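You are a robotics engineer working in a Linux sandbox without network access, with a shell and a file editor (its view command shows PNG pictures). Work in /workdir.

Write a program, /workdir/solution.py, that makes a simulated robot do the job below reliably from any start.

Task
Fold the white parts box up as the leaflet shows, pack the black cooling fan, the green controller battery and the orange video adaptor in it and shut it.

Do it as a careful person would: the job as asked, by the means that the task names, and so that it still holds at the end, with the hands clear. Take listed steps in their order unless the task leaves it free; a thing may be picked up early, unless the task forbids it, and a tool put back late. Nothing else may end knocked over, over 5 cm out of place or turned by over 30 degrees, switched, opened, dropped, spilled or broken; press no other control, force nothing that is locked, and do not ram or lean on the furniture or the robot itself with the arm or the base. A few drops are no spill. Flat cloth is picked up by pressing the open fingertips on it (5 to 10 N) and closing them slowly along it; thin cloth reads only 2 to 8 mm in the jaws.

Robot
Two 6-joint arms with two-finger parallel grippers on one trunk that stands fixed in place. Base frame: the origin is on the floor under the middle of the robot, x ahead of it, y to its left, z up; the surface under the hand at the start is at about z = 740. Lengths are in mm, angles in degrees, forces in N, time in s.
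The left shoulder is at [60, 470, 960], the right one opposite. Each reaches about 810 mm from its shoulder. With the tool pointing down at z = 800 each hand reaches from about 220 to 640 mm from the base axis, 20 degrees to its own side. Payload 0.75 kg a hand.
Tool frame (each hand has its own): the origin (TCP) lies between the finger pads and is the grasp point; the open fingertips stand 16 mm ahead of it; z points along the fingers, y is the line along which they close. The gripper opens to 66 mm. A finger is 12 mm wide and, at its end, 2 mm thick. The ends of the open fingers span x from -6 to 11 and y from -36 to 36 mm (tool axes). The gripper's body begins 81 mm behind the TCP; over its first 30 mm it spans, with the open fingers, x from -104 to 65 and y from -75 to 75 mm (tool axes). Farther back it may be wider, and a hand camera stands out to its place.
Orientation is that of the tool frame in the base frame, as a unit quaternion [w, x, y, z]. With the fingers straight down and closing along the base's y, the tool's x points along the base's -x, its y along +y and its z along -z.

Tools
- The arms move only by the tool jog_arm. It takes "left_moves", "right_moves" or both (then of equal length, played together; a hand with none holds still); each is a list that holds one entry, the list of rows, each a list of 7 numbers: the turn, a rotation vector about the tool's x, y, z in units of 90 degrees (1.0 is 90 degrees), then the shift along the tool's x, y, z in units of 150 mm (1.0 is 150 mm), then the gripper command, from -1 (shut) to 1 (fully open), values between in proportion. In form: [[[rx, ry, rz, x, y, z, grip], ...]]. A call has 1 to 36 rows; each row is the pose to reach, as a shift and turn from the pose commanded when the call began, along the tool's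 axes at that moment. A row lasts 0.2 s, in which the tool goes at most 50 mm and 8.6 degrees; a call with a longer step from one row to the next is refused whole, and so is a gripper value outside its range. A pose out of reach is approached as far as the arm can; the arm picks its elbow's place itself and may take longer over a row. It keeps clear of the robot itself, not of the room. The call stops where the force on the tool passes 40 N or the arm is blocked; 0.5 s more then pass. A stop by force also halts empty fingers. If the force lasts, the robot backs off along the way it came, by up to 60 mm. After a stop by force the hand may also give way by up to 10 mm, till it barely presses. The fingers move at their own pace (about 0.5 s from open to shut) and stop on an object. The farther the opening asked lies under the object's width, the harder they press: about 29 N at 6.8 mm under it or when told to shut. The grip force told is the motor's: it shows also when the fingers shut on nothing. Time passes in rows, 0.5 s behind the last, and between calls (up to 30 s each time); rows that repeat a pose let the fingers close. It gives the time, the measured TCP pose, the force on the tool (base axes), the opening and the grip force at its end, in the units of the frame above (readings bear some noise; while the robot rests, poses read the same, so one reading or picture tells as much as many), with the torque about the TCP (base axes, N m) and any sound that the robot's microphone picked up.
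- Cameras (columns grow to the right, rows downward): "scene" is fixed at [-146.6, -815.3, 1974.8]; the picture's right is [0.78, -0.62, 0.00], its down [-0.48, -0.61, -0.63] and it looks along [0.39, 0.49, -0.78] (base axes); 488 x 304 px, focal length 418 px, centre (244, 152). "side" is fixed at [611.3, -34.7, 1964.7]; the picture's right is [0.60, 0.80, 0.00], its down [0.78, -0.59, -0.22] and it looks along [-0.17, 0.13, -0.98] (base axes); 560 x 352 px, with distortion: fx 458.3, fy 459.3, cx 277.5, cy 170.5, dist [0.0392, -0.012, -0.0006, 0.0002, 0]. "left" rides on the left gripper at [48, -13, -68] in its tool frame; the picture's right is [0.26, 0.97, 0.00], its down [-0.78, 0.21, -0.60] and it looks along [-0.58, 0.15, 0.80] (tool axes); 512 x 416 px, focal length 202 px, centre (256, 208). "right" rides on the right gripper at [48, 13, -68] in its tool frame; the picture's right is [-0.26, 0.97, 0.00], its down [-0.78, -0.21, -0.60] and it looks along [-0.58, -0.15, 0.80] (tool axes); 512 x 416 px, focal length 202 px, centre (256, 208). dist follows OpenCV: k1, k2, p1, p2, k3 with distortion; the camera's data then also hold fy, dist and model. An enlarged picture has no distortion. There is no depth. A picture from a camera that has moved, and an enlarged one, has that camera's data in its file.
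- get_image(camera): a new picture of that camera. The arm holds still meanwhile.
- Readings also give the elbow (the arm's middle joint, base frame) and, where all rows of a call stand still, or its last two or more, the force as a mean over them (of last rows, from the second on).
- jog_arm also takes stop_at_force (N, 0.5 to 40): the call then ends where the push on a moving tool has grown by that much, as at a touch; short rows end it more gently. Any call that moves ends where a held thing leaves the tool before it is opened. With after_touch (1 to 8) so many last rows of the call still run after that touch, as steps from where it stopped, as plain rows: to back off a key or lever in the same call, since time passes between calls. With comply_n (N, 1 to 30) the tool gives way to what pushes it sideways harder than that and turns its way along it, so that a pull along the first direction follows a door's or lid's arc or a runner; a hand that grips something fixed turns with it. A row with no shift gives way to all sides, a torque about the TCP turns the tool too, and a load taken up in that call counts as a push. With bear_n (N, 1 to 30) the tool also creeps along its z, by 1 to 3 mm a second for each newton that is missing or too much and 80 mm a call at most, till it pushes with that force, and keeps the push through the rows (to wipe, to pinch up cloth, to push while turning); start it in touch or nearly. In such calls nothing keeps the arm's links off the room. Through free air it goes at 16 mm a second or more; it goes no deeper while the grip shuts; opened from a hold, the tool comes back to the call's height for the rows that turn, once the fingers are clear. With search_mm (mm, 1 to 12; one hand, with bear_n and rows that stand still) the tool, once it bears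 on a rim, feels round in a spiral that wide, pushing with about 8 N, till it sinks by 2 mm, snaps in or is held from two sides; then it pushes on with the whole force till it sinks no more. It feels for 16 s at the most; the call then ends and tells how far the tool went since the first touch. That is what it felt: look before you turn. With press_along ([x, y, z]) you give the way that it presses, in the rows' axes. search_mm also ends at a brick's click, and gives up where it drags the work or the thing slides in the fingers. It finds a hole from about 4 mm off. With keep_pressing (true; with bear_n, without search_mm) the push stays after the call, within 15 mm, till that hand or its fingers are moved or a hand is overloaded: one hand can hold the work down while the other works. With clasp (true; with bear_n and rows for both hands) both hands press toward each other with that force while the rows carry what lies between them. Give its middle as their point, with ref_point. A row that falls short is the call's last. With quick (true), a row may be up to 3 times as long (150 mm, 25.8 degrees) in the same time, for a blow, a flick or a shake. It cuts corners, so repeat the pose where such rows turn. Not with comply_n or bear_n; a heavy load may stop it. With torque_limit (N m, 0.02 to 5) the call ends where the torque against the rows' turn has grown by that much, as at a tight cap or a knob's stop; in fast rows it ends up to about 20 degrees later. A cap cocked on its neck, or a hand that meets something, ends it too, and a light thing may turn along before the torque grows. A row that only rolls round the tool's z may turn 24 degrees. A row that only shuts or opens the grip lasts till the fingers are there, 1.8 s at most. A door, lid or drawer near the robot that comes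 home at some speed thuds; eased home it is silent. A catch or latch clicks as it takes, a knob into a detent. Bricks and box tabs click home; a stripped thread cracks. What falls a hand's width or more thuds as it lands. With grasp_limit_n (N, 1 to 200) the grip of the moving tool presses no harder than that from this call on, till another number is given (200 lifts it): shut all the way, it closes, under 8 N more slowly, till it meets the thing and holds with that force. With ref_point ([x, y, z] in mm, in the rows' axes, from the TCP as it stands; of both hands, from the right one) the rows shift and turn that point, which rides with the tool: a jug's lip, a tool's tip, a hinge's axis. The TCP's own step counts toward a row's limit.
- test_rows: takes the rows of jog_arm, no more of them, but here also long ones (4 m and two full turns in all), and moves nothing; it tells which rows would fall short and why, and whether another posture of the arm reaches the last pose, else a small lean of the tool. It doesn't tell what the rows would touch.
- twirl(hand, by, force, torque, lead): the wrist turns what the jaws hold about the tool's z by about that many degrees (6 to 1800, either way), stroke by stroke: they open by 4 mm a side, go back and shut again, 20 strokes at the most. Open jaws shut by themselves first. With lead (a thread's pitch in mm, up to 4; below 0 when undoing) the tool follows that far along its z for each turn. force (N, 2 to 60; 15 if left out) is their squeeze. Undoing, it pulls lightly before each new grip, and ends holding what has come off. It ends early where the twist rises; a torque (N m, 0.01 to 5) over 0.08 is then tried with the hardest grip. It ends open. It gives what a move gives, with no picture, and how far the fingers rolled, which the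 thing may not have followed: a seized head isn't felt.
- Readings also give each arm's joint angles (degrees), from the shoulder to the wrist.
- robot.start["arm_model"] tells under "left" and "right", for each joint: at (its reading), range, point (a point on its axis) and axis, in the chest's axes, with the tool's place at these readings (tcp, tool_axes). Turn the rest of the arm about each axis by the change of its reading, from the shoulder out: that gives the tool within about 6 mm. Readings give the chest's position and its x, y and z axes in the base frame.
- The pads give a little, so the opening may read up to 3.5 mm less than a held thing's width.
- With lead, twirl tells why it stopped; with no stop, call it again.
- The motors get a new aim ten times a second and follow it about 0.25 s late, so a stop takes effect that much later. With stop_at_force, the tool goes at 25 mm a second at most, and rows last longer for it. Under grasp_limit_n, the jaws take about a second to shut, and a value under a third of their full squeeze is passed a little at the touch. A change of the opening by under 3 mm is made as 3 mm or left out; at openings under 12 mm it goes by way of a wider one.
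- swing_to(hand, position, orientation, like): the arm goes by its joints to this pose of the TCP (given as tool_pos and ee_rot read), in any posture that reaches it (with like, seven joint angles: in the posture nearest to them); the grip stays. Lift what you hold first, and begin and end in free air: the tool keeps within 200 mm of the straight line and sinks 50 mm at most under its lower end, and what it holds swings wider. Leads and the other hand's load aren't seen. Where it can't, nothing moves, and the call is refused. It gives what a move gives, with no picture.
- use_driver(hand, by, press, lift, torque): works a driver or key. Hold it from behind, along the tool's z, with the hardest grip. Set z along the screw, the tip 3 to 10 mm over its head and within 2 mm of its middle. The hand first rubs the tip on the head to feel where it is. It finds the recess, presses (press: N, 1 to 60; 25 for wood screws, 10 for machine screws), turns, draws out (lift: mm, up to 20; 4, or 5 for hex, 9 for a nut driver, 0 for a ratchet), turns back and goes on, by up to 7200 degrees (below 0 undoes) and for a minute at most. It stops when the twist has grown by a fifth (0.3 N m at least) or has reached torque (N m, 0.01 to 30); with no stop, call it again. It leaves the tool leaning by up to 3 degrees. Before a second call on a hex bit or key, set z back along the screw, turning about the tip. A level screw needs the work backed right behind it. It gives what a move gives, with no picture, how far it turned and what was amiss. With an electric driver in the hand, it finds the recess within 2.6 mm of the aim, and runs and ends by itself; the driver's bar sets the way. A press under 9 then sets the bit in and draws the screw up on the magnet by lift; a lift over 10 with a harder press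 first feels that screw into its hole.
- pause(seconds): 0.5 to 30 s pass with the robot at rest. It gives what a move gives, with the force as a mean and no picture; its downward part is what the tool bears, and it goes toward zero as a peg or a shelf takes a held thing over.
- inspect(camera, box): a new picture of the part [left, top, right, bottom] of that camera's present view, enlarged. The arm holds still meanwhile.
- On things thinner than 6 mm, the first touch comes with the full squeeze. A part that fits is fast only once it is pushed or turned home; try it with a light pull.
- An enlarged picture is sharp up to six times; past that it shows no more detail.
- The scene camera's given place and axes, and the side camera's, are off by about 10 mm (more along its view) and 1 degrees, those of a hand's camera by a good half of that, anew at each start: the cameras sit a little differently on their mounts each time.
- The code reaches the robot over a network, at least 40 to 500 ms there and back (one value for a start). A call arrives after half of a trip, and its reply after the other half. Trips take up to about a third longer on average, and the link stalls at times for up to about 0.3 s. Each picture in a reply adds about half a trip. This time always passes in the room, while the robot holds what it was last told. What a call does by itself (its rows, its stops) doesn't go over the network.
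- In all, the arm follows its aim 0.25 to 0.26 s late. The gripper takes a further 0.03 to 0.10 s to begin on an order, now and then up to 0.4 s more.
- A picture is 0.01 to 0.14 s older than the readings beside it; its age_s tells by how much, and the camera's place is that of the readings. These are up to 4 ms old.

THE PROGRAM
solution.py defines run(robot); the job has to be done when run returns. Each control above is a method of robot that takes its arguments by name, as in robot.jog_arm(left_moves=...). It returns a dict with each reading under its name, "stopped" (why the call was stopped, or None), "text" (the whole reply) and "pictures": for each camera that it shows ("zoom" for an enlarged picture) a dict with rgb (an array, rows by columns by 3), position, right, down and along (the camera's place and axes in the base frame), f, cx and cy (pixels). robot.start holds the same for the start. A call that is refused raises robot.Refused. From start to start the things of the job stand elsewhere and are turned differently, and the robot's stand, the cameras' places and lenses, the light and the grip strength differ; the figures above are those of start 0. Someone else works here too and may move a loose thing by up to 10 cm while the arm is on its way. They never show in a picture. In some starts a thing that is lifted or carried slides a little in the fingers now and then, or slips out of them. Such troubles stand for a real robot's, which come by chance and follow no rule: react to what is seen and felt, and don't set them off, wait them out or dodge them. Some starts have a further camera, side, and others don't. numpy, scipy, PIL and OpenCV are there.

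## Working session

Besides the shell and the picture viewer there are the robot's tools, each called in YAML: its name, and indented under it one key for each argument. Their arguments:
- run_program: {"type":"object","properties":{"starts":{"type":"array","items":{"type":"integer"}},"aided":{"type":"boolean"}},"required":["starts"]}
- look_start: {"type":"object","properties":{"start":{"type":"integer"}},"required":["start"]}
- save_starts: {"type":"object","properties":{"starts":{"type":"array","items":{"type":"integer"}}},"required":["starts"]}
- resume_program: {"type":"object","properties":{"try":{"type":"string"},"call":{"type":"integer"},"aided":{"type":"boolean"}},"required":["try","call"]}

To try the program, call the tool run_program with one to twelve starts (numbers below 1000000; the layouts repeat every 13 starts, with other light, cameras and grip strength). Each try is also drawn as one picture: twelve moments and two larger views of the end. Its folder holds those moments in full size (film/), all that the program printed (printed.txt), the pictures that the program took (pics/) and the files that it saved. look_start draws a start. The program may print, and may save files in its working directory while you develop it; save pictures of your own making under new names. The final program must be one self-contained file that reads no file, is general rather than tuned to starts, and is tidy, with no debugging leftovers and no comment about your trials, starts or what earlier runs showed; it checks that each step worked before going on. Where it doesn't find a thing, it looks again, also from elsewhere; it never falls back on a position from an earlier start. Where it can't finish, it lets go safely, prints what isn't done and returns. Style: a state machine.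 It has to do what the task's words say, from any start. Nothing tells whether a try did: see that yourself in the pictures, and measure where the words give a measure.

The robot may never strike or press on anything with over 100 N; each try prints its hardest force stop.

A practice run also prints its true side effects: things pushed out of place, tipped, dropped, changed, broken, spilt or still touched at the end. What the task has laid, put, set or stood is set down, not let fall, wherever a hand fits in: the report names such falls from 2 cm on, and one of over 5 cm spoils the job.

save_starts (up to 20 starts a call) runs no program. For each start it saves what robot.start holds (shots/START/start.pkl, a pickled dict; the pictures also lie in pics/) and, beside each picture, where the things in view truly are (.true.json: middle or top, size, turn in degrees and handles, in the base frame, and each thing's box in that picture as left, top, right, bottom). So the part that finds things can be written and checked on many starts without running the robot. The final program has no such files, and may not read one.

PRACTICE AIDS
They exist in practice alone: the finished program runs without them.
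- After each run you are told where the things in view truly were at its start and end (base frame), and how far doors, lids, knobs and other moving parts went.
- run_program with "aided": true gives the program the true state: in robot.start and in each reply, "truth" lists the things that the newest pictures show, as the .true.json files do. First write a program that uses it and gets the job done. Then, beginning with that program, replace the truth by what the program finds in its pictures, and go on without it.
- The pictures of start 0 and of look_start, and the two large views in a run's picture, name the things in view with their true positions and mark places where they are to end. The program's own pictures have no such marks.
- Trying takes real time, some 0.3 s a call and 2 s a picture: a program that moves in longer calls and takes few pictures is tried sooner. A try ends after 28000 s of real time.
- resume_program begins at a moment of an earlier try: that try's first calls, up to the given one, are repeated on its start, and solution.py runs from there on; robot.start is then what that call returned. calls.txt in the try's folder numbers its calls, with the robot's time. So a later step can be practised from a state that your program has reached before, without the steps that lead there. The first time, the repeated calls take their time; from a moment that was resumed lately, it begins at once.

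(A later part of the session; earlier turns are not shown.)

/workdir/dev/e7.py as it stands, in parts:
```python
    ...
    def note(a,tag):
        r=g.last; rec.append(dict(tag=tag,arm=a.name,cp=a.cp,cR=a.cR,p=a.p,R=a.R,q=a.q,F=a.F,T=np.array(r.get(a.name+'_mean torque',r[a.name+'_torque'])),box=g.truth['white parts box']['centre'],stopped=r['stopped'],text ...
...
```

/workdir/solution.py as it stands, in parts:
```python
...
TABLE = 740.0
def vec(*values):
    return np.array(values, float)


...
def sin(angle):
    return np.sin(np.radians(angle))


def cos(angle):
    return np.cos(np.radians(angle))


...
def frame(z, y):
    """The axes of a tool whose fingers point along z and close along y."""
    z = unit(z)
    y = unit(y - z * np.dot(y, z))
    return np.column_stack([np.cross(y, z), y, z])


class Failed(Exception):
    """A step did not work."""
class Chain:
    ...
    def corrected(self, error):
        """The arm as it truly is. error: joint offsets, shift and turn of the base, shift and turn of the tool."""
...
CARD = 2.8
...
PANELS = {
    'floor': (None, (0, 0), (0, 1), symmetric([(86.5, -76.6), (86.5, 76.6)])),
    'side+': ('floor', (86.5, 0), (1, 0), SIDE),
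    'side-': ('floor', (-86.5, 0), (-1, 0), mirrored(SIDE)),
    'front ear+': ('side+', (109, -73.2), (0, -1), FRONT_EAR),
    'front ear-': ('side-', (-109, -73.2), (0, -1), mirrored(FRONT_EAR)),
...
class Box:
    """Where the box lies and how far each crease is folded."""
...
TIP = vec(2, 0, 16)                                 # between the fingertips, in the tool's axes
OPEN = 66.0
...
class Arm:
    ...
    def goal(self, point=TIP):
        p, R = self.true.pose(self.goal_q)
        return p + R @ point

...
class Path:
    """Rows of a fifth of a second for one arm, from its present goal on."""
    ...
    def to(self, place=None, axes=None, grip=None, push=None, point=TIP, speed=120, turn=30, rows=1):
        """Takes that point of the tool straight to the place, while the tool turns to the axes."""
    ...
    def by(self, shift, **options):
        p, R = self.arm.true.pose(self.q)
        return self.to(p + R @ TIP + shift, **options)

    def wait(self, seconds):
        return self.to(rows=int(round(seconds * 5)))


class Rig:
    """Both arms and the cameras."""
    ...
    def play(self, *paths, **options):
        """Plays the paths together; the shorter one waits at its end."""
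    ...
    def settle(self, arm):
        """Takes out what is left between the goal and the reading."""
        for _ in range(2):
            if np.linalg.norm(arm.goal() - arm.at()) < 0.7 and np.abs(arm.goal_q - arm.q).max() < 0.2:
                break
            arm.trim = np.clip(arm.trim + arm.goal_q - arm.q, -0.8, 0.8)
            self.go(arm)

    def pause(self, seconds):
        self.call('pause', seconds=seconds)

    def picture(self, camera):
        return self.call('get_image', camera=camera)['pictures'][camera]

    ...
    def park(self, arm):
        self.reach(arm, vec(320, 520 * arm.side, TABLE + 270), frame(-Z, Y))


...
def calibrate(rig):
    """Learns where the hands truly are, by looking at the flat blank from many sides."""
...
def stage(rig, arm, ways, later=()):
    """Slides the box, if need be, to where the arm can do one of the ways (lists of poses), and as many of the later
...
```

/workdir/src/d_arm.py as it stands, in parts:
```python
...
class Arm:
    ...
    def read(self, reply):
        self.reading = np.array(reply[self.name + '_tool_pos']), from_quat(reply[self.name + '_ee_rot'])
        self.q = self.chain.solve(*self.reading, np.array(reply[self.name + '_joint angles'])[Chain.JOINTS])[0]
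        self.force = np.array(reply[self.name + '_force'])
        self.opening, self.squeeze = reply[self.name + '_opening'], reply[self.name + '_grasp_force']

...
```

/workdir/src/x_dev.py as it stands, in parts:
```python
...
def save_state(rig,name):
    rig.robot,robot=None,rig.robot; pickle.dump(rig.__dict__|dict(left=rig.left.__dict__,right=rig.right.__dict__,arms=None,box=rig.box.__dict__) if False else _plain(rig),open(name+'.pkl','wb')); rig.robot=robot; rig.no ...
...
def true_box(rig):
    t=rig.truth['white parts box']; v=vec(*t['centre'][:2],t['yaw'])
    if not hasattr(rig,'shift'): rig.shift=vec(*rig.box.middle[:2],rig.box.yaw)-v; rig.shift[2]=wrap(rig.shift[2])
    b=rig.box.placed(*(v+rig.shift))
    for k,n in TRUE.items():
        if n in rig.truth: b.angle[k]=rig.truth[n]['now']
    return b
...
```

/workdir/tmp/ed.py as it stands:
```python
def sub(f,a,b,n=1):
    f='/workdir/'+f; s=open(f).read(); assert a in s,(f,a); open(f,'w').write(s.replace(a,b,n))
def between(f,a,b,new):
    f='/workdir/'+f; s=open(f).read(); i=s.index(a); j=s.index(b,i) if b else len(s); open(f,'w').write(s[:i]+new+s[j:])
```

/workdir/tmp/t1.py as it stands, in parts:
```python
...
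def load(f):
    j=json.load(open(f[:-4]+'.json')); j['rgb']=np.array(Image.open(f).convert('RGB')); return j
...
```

```bash
cd /workdir; cat src/f_stage.py src/g_fold.py src/x_dev.py dev/f2.py dev/f3.py; cat dev/mk.sh tmp/l.sh
```

```text
# ---------------------------------------------------------------- bringing the box within reach

def feasible(rig, arm, places, poses):
    """For each place (x, y, yaw) of the box: whether the arm can go through these poses, given in the box's axes."""
    turns = Rotation.from_euler('z', places[:, 2:], degrees=True).as_matrix()
    middles = np.c_[places[:, :2], np.full(len(places), TABLE)]
    live, last = np.arange(len(places)), None
    for tip, axes in poses:
        if not len(live):
            break
        tips, R = middles[live] + turns[live] @ tip, turns[live] @ axes
        tools, spheres = tips - R @ TIP, hand_spheres(arm.side, 40)[10:]
        q = arm.true.estimate(tools, R)
        good = (arm.true.margin(q) > 5) & (q[:, 4] > 14) & (np.abs(q[:, 5]) < 162) & (tips[:, 1] < TABLE_END - 30)
        good &= rig.room_gap(arm, tools[:, None] + spheres[:, :3] @ R.transpose(0, 2, 1), spheres[:, 3]) > 6
        if last is not None:
            good &= np.abs(q - last).max(1) < 100
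        live, last = live[good], q[good]
    return np.isin(np.arange(len(places)), live)


def free_for_box(rig, places):
    """For each place of the box: whether it lies clear of the stand, the leaflet and the things on the table."""
    hull = cv2.convexHull(np.float32(rig.box.placed(0, 0, 0).spheres()[:, :2]))[:, 0]
    turns = Rotation.from_euler('z', places[:, 2:], degrees=True).as_matrix()[:, :2, :2]
    corners = places[:, None, :2] + hull @ turns.transpose(0, 2, 1)
    now = (rig.box.middle[:2] + hull @ rig.box.axes[:2, :2].T)[:, 0]
    good = (corners[..., 0].min(1) >= min(STAND_FRONT + 10, now.min() - 1)) & (places[:, 1] < TABLE_END - 80)
    good &= corners[..., 0].max(1) <= max(rig.far_limit - 10, now.max() + 1)
    normals = unit(np.roll(hull, -1, axis=0) - hull)[:, ::-1] * (1, -1)
    for item in rig.loose_items():
        spots = np.einsum('pi,pij->pj', item.middle[:2] - places[:, :2], turns)
        good &= (spots @ normals.T - (hull * normals).sum(1)).max(1) > 45
    return good


def grips(box):
    """The ways to take hold of the box to slide it: the hand's pose in the box's axes, and whether it pinches a wall."""
    flat, found = box.placed(0, 0, 0).frames(), []
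    for name, u in (('side+', 111), ('side-', -111)):
        if 65 < box.angle[name] < 115:
            R, t = flat[name]
            found += [(R @ (u, v, CARD / 2) + t - Z * TABLE, frame(-Z, X * hand), True) for v in (0, -35, 35) for hand in (1, -1)]
    return found or [(vec(0, v, CARD), frame(-Z, Y * hand), False) for v in (40, -40) for hand in (1, -1)]


def slide_box(rig, arm, grip, place):
    tip, axes, pinched = grip
    start, end = rig.box, rig.box.placed(*place)
    hover = start.at(*tip) + Z * (45 if pinched else 25)
    rig.reach(arm, hover, start.axes @ axes)
    path = Path(arm).to(grip=30 if pinched else OPEN).to(start.at(*tip), speed=80)
    rig.play(path.to(grip=0, rows=2).wait(0.4).by(Z * 2) if pinched else path.to(push=-14 * Z), grasp_limit_n=200)
    path = Path(arm).to(end.at(*tip) + Z * 2 * pinched, end.axes @ axes, speed=70, turn=15).wait(0.2)
    path.to(end.at(*tip), grip=30 if pinched else OPEN, push=np.zeros(3), rows=3).wait(0.4).by(Z * 50)
    rig.play(path)
    rig.box = end


def stage(rig, arm, ways, later=()):
    """Slides the box, if need be, to where the arm can do one of the ways (lists of poses), and as many of the later
    jobs as may be. Gives the index of that way."""
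    for _ in range(4):
        here = vec(*rig.box.middle[:2], rig.box.yaw)
        fits = [feasible(rig, arm, here[None], poses)[0] for poses in ways]
        if any(fits):
            return fits.index(True)
        holds = [grip for grip in grips(rig.box) if feasible(rig, arm, here[None], [grip[:2]])[0]]
        if not holds:
            raise Failed(f'the {arm.name} arm cannot reach the box')
        turns = np.arange(-40, 41, 8) if holds[0][2] else [0]
        steps = np.arange(-300, 301, 15)
        moves = np.stack(np.meshgrid(steps, steps, turns), -1).reshape(-1, 3)
        moves = moves[free_for_box(rig, here + moves)]
        slack = [(0, 0, 0), (12, 0, 2), (-12, 0, -2), (0, 12, -2), (0, -12, 2)]

        def roomy(job):
            return np.any([np.all([feasible(rig, arm, here + moves + s, poses) for s in slack], 0) for poses in job], 0)

        moves = moves[roomy(ways)]
        score = 150 * np.cumprod([roomy(job) for job in later], 0).sum(0) - np.linalg.norm(moves * (1, 1, 3), axis=1)
        for move in moves[np.argsort(-score)[:50]]:
            way = here + move * np.linspace(0, 1, 6)[:, None]
            usable = [grip for grip in holds if feasible(rig, arm, way, [grip[:2]]).all()]
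            if usable:
                slide_box(rig, arm, usable[0], here + move)
                rig.locate(arm)
                break
        else:
            raise Failed('there is no place for the box where it can be worked on')
    raise Failed('the box does not slide as it should')


# ---------------------------------------------------------------- folding a flap that lies on the table

INNER, OUTER = -1, 1        # the finger toward the middle of the box, and the other one
CRANK, PINCH_TILT, FOLD_TILT = 42.0, -15.0, 42.0


class Crease:
    """A crease that lies on the table, as a frame to work in: outward from it, and height. A positive tilt leans the
    hand over the box."""

    def __init__(self, box, name, hand=1, along=0.0):
        _, crease, way, outline = PANELS[name]
        self.name, self.hand, self.length = name, hand, REACHES[name]
        self.out = box.axes @ (*way, 0)
        self.origin = box.at(*crease) + along * np.cross(Z, self.out)

    def at(self, out, height):
        return self.origin + self.out * out + Z * height

    def on_flap(self, radius, angle, side=0):
        """A point of the flap folded by that angle: in its middle plane, or on its inner or outer face."""
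        return self.at(radius * cos(angle) + side * CARD / 2 * sin(angle),
                       CARD / 2 + radius * sin(angle) - side * CARD / 2 * cos(angle))

    def axes(self, tilt):
        return frame(self.out * sin(tilt) - Z * cos(tilt), self.hand * (self.out * cos(tilt) + Z * sin(tilt)))

    def finger(self, which, opening):
        return TIP + Y * self.hand * which * opening / 2

    def pose(self, which, place, tilt, opening):
        """The hand's pose that has the tip of that finger at the place."""
        return place + self.axes(tilt) @ (TIP - self.finger(which, opening)), self.axes(tilt)


REACHES = {'side+': 44.5, 'side-': 44.5, 'wing+': 37.1, 'wing-': 37.1, 'flap': 36.5, 'inner': 42.6, 'front': 48.0}


def flap_poses(name, hand):
    """The poses that folding this flap takes, in the box's axes."""
    crease = Crease(Box(0, 0, 0), name, hand)
    pin = crease.at(crease.length - 63, CARD)
    poses = [crease.pose(INNER, pin, tilt, OPEN) for tilt in (-5, CRANK / 2, CRANK, CRANK / 2)]
    poses += [crease.pose(OUTER, crease.at(crease.length + 16, 40), PINCH_TILT, 50)]
    poses += [(crease.on_flap(crease.length - 18, 90 + tilt), crease.axes(tilt)) for tilt in (PINCH_TILT, 10, FOLD_TILT)]
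    return [(tip - Z * TABLE, axes) for tip, axes in poses]


def land(rig, arm, crease, edge):
    """Sets the open fingers down, one on the card and one just over the table outside the edge, and levels them by
    touch. Gives the hand's tilt and the height at which the inner finger reads when it is on the card."""
    level = -np.degrees(CARD / OPEN)
    outside = crease.at(edge + 3.5, 0)
    rig.play(Path(arm).to(*crease.pose(OUTER, outside + Z * 9, level - 2, OPEN), grip=OPEN, speed=80))
    rig.settle(arm)
    rig.play(Path(arm).to(*crease.pose(OUTER, outside, level - 2, OPEN), speed=25).to(push=-14 * Z).wait(0.2))
    table = arm.at(crease.finger(OUTER, OPEN))[2]
    rig.play(Path(arm).to(*crease.pose(OUTER, outside + Z * (table - TABLE + 2.3), level + 2, OPEN), rows=3).wait(0.2))
    card = arm.at(crease.finger(INNER, OPEN))[2]
    tilt = np.degrees((table + 0.25 - card) / OPEN)
    pin = crease.at(edge + 3.5 - OPEN, card - TABLE)
    for _ in range(3):
        rig.play(Path(arm).to(*crease.pose(INNER, pin, tilt, OPEN), rows=2))
        gap = arm.at(crease.finger(OUTER, OPEN))[2] - arm.at(crease.finger(INNER, OPEN))[2] + card - table
        rig.note('level', table - TABLE, card - TABLE - CARD, 'gap', gap)
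        if abs(gap - 0.25) < 0.25:
            break
        tilt -= np.degrees((gap - 0.25) / OPEN)
    return tilt, card


def scoop(rig, arm, crease, angle):
    """Lifts a flap that lies at the angle: one finger pins the card, the other takes the flap's edge up as the hand
    turns."""
    length, depth = crease.length, crease.length * sin(angle)
    tilt, card = land(rig, arm, crease, length * cos(angle))
    rig.play(Path(arm).to(push=-24 * Z))
    rig.play(Path(arm).to(grip=0), grasp_limit_n=10)
    rig.log('closed', arm)
    span = arm.opening
    inside, path = span - length * cos(angle), Path(arm)
    if inside < 6:
        raise Failed(f'the finger missed the edge of the {crease.name}')
    pin = arm.at(crease.finger(INNER, span)) * (1, 1, 0) + Z * card - crease.out * 1.5
    for now in np.arange(angle, 100, 3):
        out, up = inside + length * cos(now), length * sin(now)
        turn = np.degrees(np.arctan2(up, out) - np.arcsin(depth / np.hypot(out, up)))
        if turn > CRANK + 1:
            break
        opening = np.sqrt(out ** 2 + up ** 2 - depth ** 2)
        path.to(*crease.pose(INNER, pin + Z * 3.2 * (max(turn, 0) / 45) ** 2.6, tilt + turn, opening), rows=2)
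    rig.play(path.wait(2))
    rig.log('cranked', arm)
    held = arm.opening
    rig.play(Path(arm).to(push=-4 * Z).to(grip=held + 9).wait(0.6).by(Z * 35, push=np.zeros(3)), grasp_limit_n=200)
    rig.log('scooped', arm)


def fold_over(rig, arm, crease, angle, goal, seconds):
    """Pinches a flap that stands at the angle, folds it, and presses it on to the goal with the outer finger."""
    depth, length = 18.0, crease.length
    radius = length - depth

    def pinching(angle, tilt, opening, clear=0.0):
        edge = crease.on_flap(length, angle, OUTER) + crease.out * clear
        return crease.pose(OUTER, edge + crease.axes(tilt)[:, 2] * min(depth, edge[2] - TABLE - 3), tilt, opening)

    tilt = float(np.clip(angle - 90, PINCH_TILT, 20))
    wide = min(OPEN, depth * np.tan(np.radians(np.clip(90 + tilt - angle, 0, 65))) + 24)
    tip, axes = pinching(angle, tilt, wide, 9)
    rig.play(Path(arm).to(tip - axes[:, 2] * 35, axes, grip=wide).to(tip, speed=60))
    path = Path(arm)
    for now in np.linspace(min(angle, 89 + tilt), 90 + tilt, 5):
        opening = depth * np.tan(np.radians(min(90 + tilt - now, 65))) + CARD
        path.to(*pinching(now, tilt, opening), grip=opening - 3, rows=2)
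    rig.play(path.to(grip=0).wait(0.4))
    rig.log('pinched', arm)
    path = Path(arm)
    for now in np.linspace(90 + tilt, 90 + FOLD_TILT, 8)[1:]:
        path.to(crease.on_flap(radius, now), crease.axes(now - 90))
    rig.play(path)
    rig.log('folded', arm)
    path, start = Path(arm), 88 + FOLD_TILT
    for now, tilt, opening in ((start, FOLD_TILT, 14), (start + 2, 30, 22), (start + 6, 18, 32), (start + 12, 6, 40)):
        path.to(*crease.pose(OUTER, crease.on_flap(radius, now, OUTER), tilt, opening), grip=opening, rows=2)
    rig.play(path)
    rig.log('turned back', arm)
    path = Path(arm)
    for now in np.linspace(start + 12, goal, 4)[1:]:
        path.to(*crease.pose(OUTER, crease.on_flap(radius, now, OUTER), 0, 40), rows=2)
    rig.play(path)
    rig.log('pressed', arm)
    rig.pause(seconds)
    path = Path(arm)
    for now, tilt in ((140, 6), (120, 15), (100, 15)):
        path.to(*crease.pose(OUTER, crease.on_flap(radius, now, OUTER), tilt, 40), rows=2)
    rig.play(path.by(crease.out * 12).by(Z * 45, axes=crease.axes(0)))
    rig.log('released', arm)

import pickle, time, os
np.set_printoptions(precision=1, suppress=True, linewidth=250)
TRUE={'side+':'right side','side-':'left side','front ear+':'right front ear','front ear-':'left front ear','back ear+':'right back ear','back ear-':'left back ear','front':'front wall','top':'wall top','inner':'inner wall','back':'back wall','lid':'lid','wing+':'right lid wing','wing-':'left lid wing','flap':'lid flap'}
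_call=Rig.call
def _dev_call(rig, tool, **k):
    r=_call(rig, tool, **k)
    if not hasattr(rig,'truth'): rig.truth={}; rig.fresh=set(); rig.calls=0
    rig.calls+=1; rig.reply={k:r.get(k) for k in('left_torque','right_torque')}; rig.t=r.get('time_s',getattr(rig,'t',0)); rig.fresh=set()
    for t in r.get('truth',[]):
        n=t['name'].replace('white parts box ',''); rig.truth[n]=t; rig.fresh.add(n)
    for l in r['text'].split('\n'):
        if 'sound' in l or 'heard' in l or 'click' in l or 'thud' in l or 'short' in l or 'stopped in' in l: _write('   !! '+l[:200])
    return r
Rig.call=_dev_call
def _write(m): open('log.txt','a').write(m+'\n')
def _note(rig,*a): _write(f"{getattr(rig,'t',0):.0f}s "+' '.join(f'{x:.1f}' if isinstance(x,float) else str(x) for x in a))
Rig.note=_note
def _log(rig,tag,arm=None):
    b=rig.truth.get('white parts box',{}); ang={k:round(rig.truth[v]['now']) for k,v in TRUE.items() if v in rig.fresh and abs(rig.truth[v]['now'])>1.5}
    last=getattr(rig,'shown',{}); ch={k:v for k,v in ang.items() if abs(last.get(k,0)-v)>1}; rig.shown={**last,**ch}
    m=f"#{rig.calls} {tag}: {[int(v) for v in b.get('centre',[0,0,0])]} {b.get('yaw',0):.0f}"+(f" t{b['tilt']}" if b.get('tilt') else '')+' '+' '.join(f'{k}={v}' for k,v in ch.items())
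    if arm: m+=f" | {arm.name[0]} e{arm.at()-arm.goal()} F{np.round(arm.force).astype(int)} w{arm.opening} g{arm.squeeze}"
    rig.note(m)
Rig.log=_log
def save_state(rig,name):
    rig.robot,robot=None,rig.robot; pickle.dump(rig.__dict__|dict(left=rig.left.__dict__,right=rig.right.__dict__,arms=None,box=rig.box.__dict__) if False else _plain(rig),open(name+'.pkl','wb')); rig.robot=robot; rig.note('saved',name,'after call',rig.calls)
def _plain(o):
    if isinstance(o,(Rig,Arm,Chain,Box)) or type(o).__name__ in ('Item',): return ('obj',type(o).__name__,{k:_plain(v) for k,v in o.__dict__.items() if k not in('arms','scene')})
    return o
def _rich(o):
    if isinstance(o,tuple) and len(o)==3 and isinstance(o[0],str) and o[0]=='obj':
        n=object.__new__(globals()[o[1]]); n.__dict__.update({k:_rich(v) for k,v in o[2].items()}); return n
    return o
def load_state(robot,path):
    rig=_rich(pickle.load(open(path,'rb'))); rig.robot=robot; rig.arms=rig.left,rig.right; return rig
def true_box(rig):
    t=rig.truth['white parts box']; v=vec(*t['centre'][:2],t['yaw'])
    if not hasattr(rig,'shift'): rig.shift=vec(*rig.box.middle[:2],rig.box.yaw)-v; rig.shift[2]=wrap(rig.shift[2])
    b=rig.box.placed(*(v+rig.shift))
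    for k,n in TRUE.items():
        if n in rig.truth: b.angle[k]=rig.truth[n]['now']
    return b
def record(rig,arm):
    v=rig.view(arm); n=len([f for f in os.listdir('.') if f.startswith('view')])
    b=true_box(rig); pickle.dump(dict(rgb=v.rgb,f=v.focal,cx=v.centre[0]+.5,cy=v.centre[1]+.5,position=v.place,right=v.axes[:,0],down=v.axes[:,1],along=v.axes[:,2],box=(*b.middle[:2],b.yaw),angle=b.angle),open(f'view{n:02d}.pkl','wb'))
    return v
def _locate(rig,arm,*a,**k):
    record(rig,arm); rig.picture('scene'); rig.box=true_box(rig)
if not hasattr(Rig,'locate'): Rig.locate=_locate
if not hasattr(Rig,'loose_items'): Rig.loose_items=lambda rig:[]
def guarded(f):
    def run(robot):
        try: f(robot)
        except Failed as e: print('FAILED',e)
    return run
def zoom(rig,arm,point,r=28):
    v=View(rig.robot.start['pictures'].get(arm.name) or rig.picture(arm.name),*arm.mount) if False else None
    s=(point-arm.mount[0])@arm.mount[1]; c=s[:2]/s[2]*202+(256,208)
    rig.call('inspect',camera=arm.name,box=[int(c[0]-r),int(c[1]-r),int(c[0]+r),int(c[1]+r)])
def which(robot): return {4:'1',5:'2'}[int(robot.start['time_s']>150 and 4 or 5)]
@guarded
def run(robot):
    rig=load_state(robot,f'/workdir/runs/027_start{which(robot)}/cal.pkl'); L=rig.left
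    names=sorted(('side+','side-'),key=lambda n:Crease(rig.box,n).origin[0])
    for i,name in enumerate(names):
        for attempt in range(4):
            hand=(1,-1)[stage(rig,L,[flap_poses(name,h) for h in(1,-1)],[[flap_poses(n,h) for h in(1,-1)] for n in names[i+1:]])]
            rig.log(f'--- {name} staged {hand}')
            c=Crease(rig.box,name,hand); rig.reach(L,*c.pose(OUTER,c.at(c.length,70),0,OPEN)); rig.locate(L); save_state(rig,f'pre{name}{attempt}')
            a=rig.box.angle[name]; c=Crease(rig.box,name,hand)
            if a<24: scoop(rig,L,c,max(a,0)); rig.locate(L)
            else: fold_over(rig,L,c,a,165,3); rig.locate(L); rig.log('done'); break
    save_state(rig,'sides')
@guarded
def run(robot):
    rig=load_state(robot,'/workdir/runs/032_start1/preside-1.pkl'); arm=L=rig.left
    c=Crease(rig.box,'side-',-1); scoop(rig,L,c,rig.box.angle['side-']); rig.locate(L); save_state(rig,'s')
    c=Crease(rig.box,'side-',-1); play=rig.play; ax=np.cross(c.out,Z)
    def moment():
        return (np.array(rig.reply['left_torque'])+np.cross(arm.at(np.zeros(3))-arm.at(),arm.force)/1000)@ax
    def slow(path,**k):
        rows=path.rows
        for i in range(0,len(rows),3):
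            path.rows=rows[i:i+3]; play(path,**k)
            rig.log(f'  tilt {np.degrees(np.arcsin(arm.axes[:,2]@c.out)):.0f} M {moment():.2f}',arm)
    rig.play=slow
    fold_over(rig,L,c,rig.box.angle['side-'],165,3); rig.play=play; rig.locate(L); rig.log('done'); save_state(rig,'d')
    rig.go(L,c.on_flap(26,75)+Z*55,c.axes(-15)); path=Path(arm)
    for now in np.linspace(75,132,8)[1:]: path.to(c.on_flap(26,now)+Z*55,c.axes(now-90))
    slow(path)
#!/bin/bash
cd /workdir; cat src/[a-x]_*.py "$@" > solution.py; python3 -m py_compile solution.py
#!/bin/bash
# l.sh [grep pattern] : logs of the newest run (all its starts)
cd /workdir; n=${N:-$(ls runs | tail -1 | cut -d_ -f1)}; for d in runs/${n}_start${S:-*}; do echo "== $d"; grep -E -- "${1:-.}" $d/log.txt | tail -${T:-200} | sed -e 's/  */ /g; s/\[ /[/g' | cut -c1-${W:-260}; tail -3 $d/printed.txt | cut -c1-300; done
```

View /workdir/start0/pics/000_scene.png

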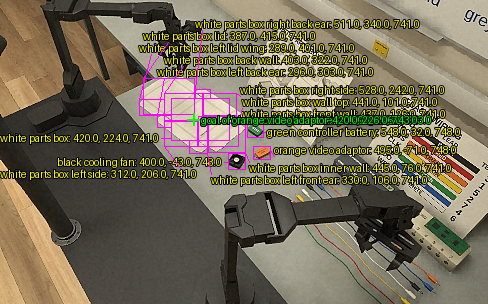

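```bash
cd /workdir; cp src/g_fold.py tmp/g_fold_old.py; cat > src/g_fold.py <<'EOF'


# ---------------------------------------------------------------- folding at a crease that lies on the table

INNER, OUTER = -1, 1        # the finger toward the middle of the box, and the other one
FLARE = 0.08                # a finger's inner face leans outward by this slope
CRANK = 42.0                # the most that the hand leans over the box
LENGTHS = {'side+': 44.5, 'side-': 44.5, 'wing+': 37.1, 'wing-': 37.1, 'flap': 36.5,
           'front': 45.1, 'top': 6.7, 'inner': 42.6}


class Crease:
    """A crease that lies on the table, as a frame to work in: outward from it, and height. A positive tilt leans the
    hand over the box. The two creases of the wall top count as one."""

    def __init__(self, box, name, hand=1, along=0.0):
        _, crease, way, _ = PANELS[name]
        self.box, self.name, self.hand = box, name, hand
        self.angle = box.angle[name] + box.angle['inner'] * (name == 'top')
        self.out = box.axes @ (*way, 0)
        self.origin = box.at(*crease) + along * np.cross(Z, self.out)

    def at(self, out, height):
        return self.origin + self.out * out + Z * height

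    def axes(self, tilt):
        return frame(self.out * sin(tilt) - Z * cos(tilt), self.hand * (self.out * cos(tilt) + Z * sin(tilt)))

    def finger(self, which, opening):
        return TIP + Y * self.hand * which * opening / 2

    def pose(self, which, place, tilt, opening):
        """The hand's pose that has the tip of that finger at the place."""
        return place + self.axes(tilt) @ (TIP - self.finger(which, opening)), self.axes(tilt)

    def profile(self, angle):
        """The outer face of what hangs on the crease, folded by that angle: points (outward, height)."""
        bends = {'top': {'top': angle / 2, 'inner': angle / 2},
                 'front': {'front': angle, 'top': self.box.angle['top'], 'inner': self.box.angle['inner']}}
        start, heading, points = vec(0, CARD / 2), 0.0, []
        for name, bend in bends.get(self.name, {self.name: angle}).items():
            heading += bend
            way, face = vec(cos(heading), sin(heading)), vec(sin(heading), -cos(heading)) * CARD / 2
            points += [start + face + way * length for length in np.linspace(0, LENGTHS[name], 90)]
            start = start + way * LENGTHS[name]
        return np.array(points)

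    def seen_by_hand(self, angle, inside, tilt):
        """With the inner fingertip on the card so far inside the crease: for each point of the profile the opening
        at which the outer finger meets it, and how far up that finger."""
        points = self.profile(angle) - (-inside, CARD)
        up = points @ (-sin(tilt), cos(tilt))
        return points @ (cos(tilt), sin(tilt)) - FLARE * np.maximum(up, 0), up

    def opening(self, angle, inside, tilt):
        across, up = self.seen_by_hand(angle, inside, tilt)
        return across[up >= 0].max()

    def rolling(self, inside, tilt, most):
        """The angles, tilts and openings by which the flap goes up without sliding on the outer finger."""
        across, up = self.seen_by_hand(self.angle, inside, tilt)
        point, tilts = across.argmax(), np.arange(tilt, most + 0.1, 0.5)
        steps = []
        for angle in np.arange(self.angle, 180, 2.0):
            seen = np.array([self.seen_by_hand(angle, inside, now) for now in tilts])[:, :, point]
            best = np.abs(seen[:, 1] - up[point]).argmin()
            steps.append((angle, tilts[best], seen[best, 0]))
            if best == len(tilts) - 1 or angle - tilts[best] > 70:
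                break
        return np.array(steps)


def flap_poses(name, hand):
    """The poses that folding this flap takes, in the box's axes."""
    crease = Crease(Box(0, 0, 0), name, hand)
    steps = ((18, 60, 0, OPEN), (18, 0, -5, OPEN), (18, 0, CRANK / 2, OPEN), (18, 0, CRANK, 55), (35, 0, CRANK - 6, 15))
    poses = [crease.pose(INNER, crease.at(-inside, height), tilt, opening) for inside, height, tilt, opening in steps]
    return [(tip - Z * TABLE, axes) for tip, axes in poses]


def heel(tilt):
    """How high a fingertip's inner edge stands when the finger leans on the card by that tilt."""
    return Z * 3.2 * (max(tilt, 0) / 45) ** 2.6


def land_level(rig, arm, crease, inside):
    """Sets the open fingers down, one on the card and one just over the table outside its edge, and levels them by
    touch. Gives the hand's tilt."""
    level = -np.degrees(CARD / OPEN)
    outside = crease.at(OPEN - inside, 0)
    rig.play(Path(arm).to(*crease.pose(OUTER, outside + Z * 9, level - 2, OPEN), grip=OPEN, speed=80))
    rig.settle(arm)
    rig.play(Path(arm).to(*crease.pose(OUTER, outside, level - 2, OPEN), speed=25).to(push=-14 * Z).wait(0.2))
    table = arm.at(crease.finger(OUTER, OPEN))[2]
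    rig.play(Path(arm).to(*crease.pose(OUTER, outside + Z * (table - TABLE + 2.3), level + 2, OPEN), rows=3).wait(0.2))
    card = arm.at(crease.finger(INNER, OPEN))[2]
    tilt = np.degrees((table + 0.2 - card) / OPEN)
    for _ in range(3):
        rig.play(Path(arm).to(*crease.pose(INNER, crease.at(-inside, card - TABLE), tilt, OPEN), rows=2))
        gap = arm.at(crease.finger(OUTER, OPEN))[2] - arm.at(crease.finger(INNER, OPEN))[2] + card - table
        if abs(gap - 0.15) < 0.2:
            break
        tilt -= np.degrees((gap - 0.15) / OPEN)
    rig.note('level', table - TABLE, card - TABLE - CARD, 'gap', gap)
    return tilt


def land(rig, arm, crease, inside, tilt):
    """Sets the open hand down astride the flap, its inner finger on the card."""
    pin = crease.at(-inside, CARD)
    rig.play(Path(arm).to(*crease.pose(INNER, pin + Z * (crease.profile(crease.angle)[:, 1].max() + 6), tilt, OPEN), grip=OPEN))
    rig.settle(arm)
    rig.play(Path(arm).to(*crease.pose(INNER, pin + Z * 5, tilt, OPEN), speed=70))
    rig.settle(arm)
    rig.play(Path(arm).to(*crease.pose(INNER, pin, tilt, OPEN), speed=25).to(push=-14 * Z))


def let_go(rig, arm, crease, inside, tilt, height):
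    """Lets the flap spring back against the opening hand, and lifts the hand off."""
    pin = arm.goal(crease.finger(INNER, arm.grip if arm.grip else arm.opening))
    path = Path(arm).to(push=-8 * Z)
    for share in np.linspace(0, 1, 7)[1:]:
        now, opening = tilt + (10 - tilt) * share, arm.opening + (OPEN - arm.opening) * min(1, 1.3 * share)
        path.to(*crease.pose(INNER, pin + heel(now) - heel(tilt), now, opening), grip=opening)
    rig.play(path.by(Z * height, push=np.zeros(3)), grasp_limit_n=200)


def scoop(rig, arm, crease, push, squeeze, turn, hold):
    """Lifts a flap that lies low: one finger pins the card, and the other takes the flap's edge up by friction as
    the hand leans over."""
    reach, height = crease.profile(crease.angle)[crease.profile(crease.angle)[:, 0].argmax()]
    inside, tilt = OPEN - 3.5 - reach, 0.0
    if height < 8:
        tilt = land_level(rig, arm, crease, inside)
    else:
        land(rig, arm, crease, inside, tilt)
    rig.play(Path(arm).to(push=-push * Z).to(grip=0), grasp_limit_n=squeeze)
    rig.log('closed', arm)
    inside += arm.opening - OPEN + 4.5
    if inside < 3:
        raise Failed(f'the finger missed the edge of the {crease.name}')
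    pin = arm.at(crease.finger(INNER, arm.opening))
    pin[2], path, last = arm.goal(crease.finger(INNER, OPEN))[2], Path(arm), tilt
    steps = crease.rolling(inside, tilt, CRANK)
    for now in np.linspace(tilt, steps[-1, 1], int((steps[-1, 1] - tilt) / turn * 5) + 2)[1:]:
        opening = np.interp(now, steps[:, 1], steps[:, 2])
        path.to(*crease.pose(INNER, pin + heel(now), now, opening), turn=43)
    rig.play(path.wait(hold))
    rig.note('planned', steps[-1], 'inside', inside)
    rig.log('cranked', arm)
    let_go(rig, arm, crease, inside, now, 50)
    rig.log('scooped', arm)


def fold_over(rig, arm, crease, goal, seconds):
    """Folds a flap that stands well off the table on to the goal: one finger pins the card, the other closes on it."""
    inside = min(34.0, 34 + OPEN - 4 - crease.opening(crease.angle, 34, 2))
    most = CRANK - 6 * (inside > 26)
    land(rig, arm, crease, inside, 2)
    pin, path = arm.goal(crease.finger(INNER, OPEN)), Path(arm).to(push=-24 * Z)
    steps = [step[:2] for step in crease.rolling(inside, 2, most)[::3] if step[0] < goal]
    angle, tilt = steps[-1]
    count = int(max((goal - angle) / 7, (most - tilt) / 4)) + 2
    steps += zip(np.linspace(angle, goal, count)[1:], np.linspace(tilt, most, count)[1:])
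    for angle, tilt in steps:
        opening = crease.opening(angle, inside, tilt)
        path.to(*crease.pose(INNER, pin + heel(tilt), tilt, opening), grip=opening - 2)
    rig.play(path.wait(0.6))
    rig.note('planned', goal, 'inside', inside, 'w', opening)
    rig.log('folded', arm)
    rig.pause(seconds)
    rig.log('held', arm)
    let_go(rig, arm, crease, inside, tilt, 60)
    rig.log('released', arm)
EOF
cat >> src/x_dev.py <<'EOF'
class _Thing:
    def __init__(s,t): s.middle=vec(*t['centre']); s.yaw=t['yaw']
def _items(rig): return [_Thing(t) for n,t in rig.truth.items() if n in('black cooling fan','green controller battery','orange video adaptor')]
if not hasattr(Rig,'items_seen'): Rig.loose_items=_items
def cached_rig(robot):
    rig=Rig(robot); key='_'.join(f'{v:.0f}' for v in robot.start['left_tool_pos']+robot.start['right_tool_pos']); f=f'/workdir/cal/{key}.pkl'
    rig.picture('scene')
    if os.path.exists(f):
        d=pickle.load(open(f,'rb')); rig.box=Box(*d['box']); rig.shift=d['shift']
        for arm in rig.arms: arm.error,arm.mount=d[arm.name]; arm.true=arm.chain.corrected(arm.error)
        for arm in reversed(rig.arms): rig.park(arm)
    else:
        calibrate(rig); rig.picture('scene'); true_box(rig)
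        pickle.dump(dict(box=(*rig.box.middle[:2],rig.box.yaw),shift=rig.shift,**{a.name:(a.error,a.mount) for a in rig.arms}),open(f,'wb'))
    rig.note('shift',rig.shift); rig.picture('scene'); rig.box=true_box(rig); return rig
EOF
mkdir -p cal; cat > dev/f4.py <<'EOF'
TRIES=[(16,8,30,2),(22,6,30,2),(22,10,20,2),(14,6,40,2)]
def fold_flap(rig,L,name,later,target,first,k0=0):
    over=first
    for attempt in range(7):
        hand=(1,-1)[stage(rig,L,[flap_poses(name,h) for h in(1,-1)],[[flap_poses(n,h) for h in(1,-1)] for n in later])]
        c=Crease(rig.box,name,hand); rig.reach(L,c.at(10,85),c.axes(0)); rig.locate(L); c=Crease(rig.box,name,hand)
        rig.log(f'--- {name} {hand} at {c.angle:.0f}')
        if c.angle>target: return
        if c.angle<8: p=TRIES[(attempt+k0)%4]; rig.note('try',p); scoop(rig,L,c,*p)
        elif c.angle<33: scoop(rig,L,c,24,8,20,4)
        else: fold_over(rig,L,c,over,10); over+=8
        rig.picture('scene'); rig.box=true_box(rig)
@guarded
def run(robot):
    rig=cached_rig(robot); L=rig.left
    names=sorted(('side+','side-'),key=lambda n:Crease(rig.box,n).origin[0])
    for i,name in enumerate(names): fold_flap(rig,L,name,names[i+1:],85,150,i+int(rig.box.middle[0])%2*2)
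    save_state(rig,'sides')
EOF
dev/mk.sh dev/f4.py; python3 - <<'EOF'
import sys; sys.path.insert(0,'/workdir')
from solution import *
import time
b=Box(0,0,0)
for name,a0 in (('side+',0),('side+',13),('side+',24),('side+',40),('side+',80),('wing+',0),('wing+',20),('top',0),('top',20),('top',45)):
    b.angle[name]=a0/(2 if name=='top' else 1); b.angle['inner']=b.angle['top']
    c=Crease(b,name); ins=min(34,62.5-c.profile(a0)[:,0].max()); t=time.time(); s=c.rolling(ins,-2.4 if a0<8 else 0,42); print(name,a0,round(ins),s[0],s[-1],round(time.time()-t,2), [round(c.opening(g,ins,36),1) for g in(120,140,150,160,170)])
b.angle['top']=b.angle['inner']=55
for a0 in (0,25,40):
    b.angle['front']=a0; c=Crease(b,'front'); ins=min(34,62.5-c.profile(a0)[:,0].max()); s=c.rolling(ins,0,42); print(a0,ins,s[0],s[-1],c.opening(90,ins,36))
EOF
```

```text
side+ 0 18 [ 0.  -2.4 62.6] [60.  41.6 55.2] 0.69 [np.float64(17.2), np.float64(12.2), np.float64(9.9), np.float64(7.3), np.float64(4.3)]
side+ 13 19 [13.   0.  61.9] [73.  42.  51.3] 0.42 [np.float64(17.9), np.float64(12.7), np.float64(10.4), np.float64(7.7), np.float64(4.3)]
side+ 24 21 [24.   0.  61.3] [88.  42.  45.5] 0.43 [np.float64(20.0), np.float64(14.3), np.float64(11.8), np.float64(8.6), np.float64(4.9)]
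side+ 40 28 [40.   0.  60.4] [102.   31.   36.6] 0.42 [np.float64(25.3), np.float64(18.6), np.float64(15.2), np.float64(11.4), np.float64(6.4)]
side+ 80 34 [80.   0.  39.7] [80.   0.  39.7] 0.01 [np.float64(30.9), np.float64(22.8), np.float64(18.8), np.float64(13.8), np.float64(7.9)]
wing+ 0 25 [ 0.  -2.4 62.6] [72.  41.6 50.8] 0.51 [np.float64(23.3), np.float64(17.1), np.float64(14.0), np.float64(10.4), np.float64(5.9)]
wing+ 20 27 [20.   0.  61.7] [96.  42.  41.4] 0.51 [np.float64(24.8), np.float64(18.3), np.float64(14.9), np.float64(11.1), np.float64(6.5)]
top 0 13 [ 0.  -2.4 62.6] [60.  41.6 56.3] 0.81 [np.float64(18.9), np.float64(15.5), np.float64(14.4), np.float64(13.4), np.float64(12.2)]
top 20 15 [20.   0.  61.5] [80.  42.  50.5] 0.79 [np.float64(20.8), np.float64(16.9), np.float64(15.6), np.float64(14.4), np.float64(12.7)]
top 45 25 [45.   0.  60.1] [97.  25.5 40.7] 0.66 [np.float64(29.2), np.float64(23.4), np.float64(21.0), np.float64(18.3), np.float64(15.3)]
0 12.241468207347722 [ 0.   0.  62.1] [52.  42.  56.2] 34.624338659525925
25 19.083345160061562 [25.   0.  60.6] [87.  42.  43.4] 40.481257737358106
40 26.55672303800565 [40.   0.  60.3] [104.   33.   35.1] 46.8787667501178
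```

```bash
cd /workdir; python3 - <<'EOF'
exec(open('tmp/ed.py').read())
sub('src/g_fold.py',"path = Path(arm).to(push=-8 * Z)\n    for share","path = Path(arm).to(grip=arm.opening).to(push=-10 * Z)\n    for share")
EOF
dev/mk.sh dev/f4.py
```

```text
(no output)
```

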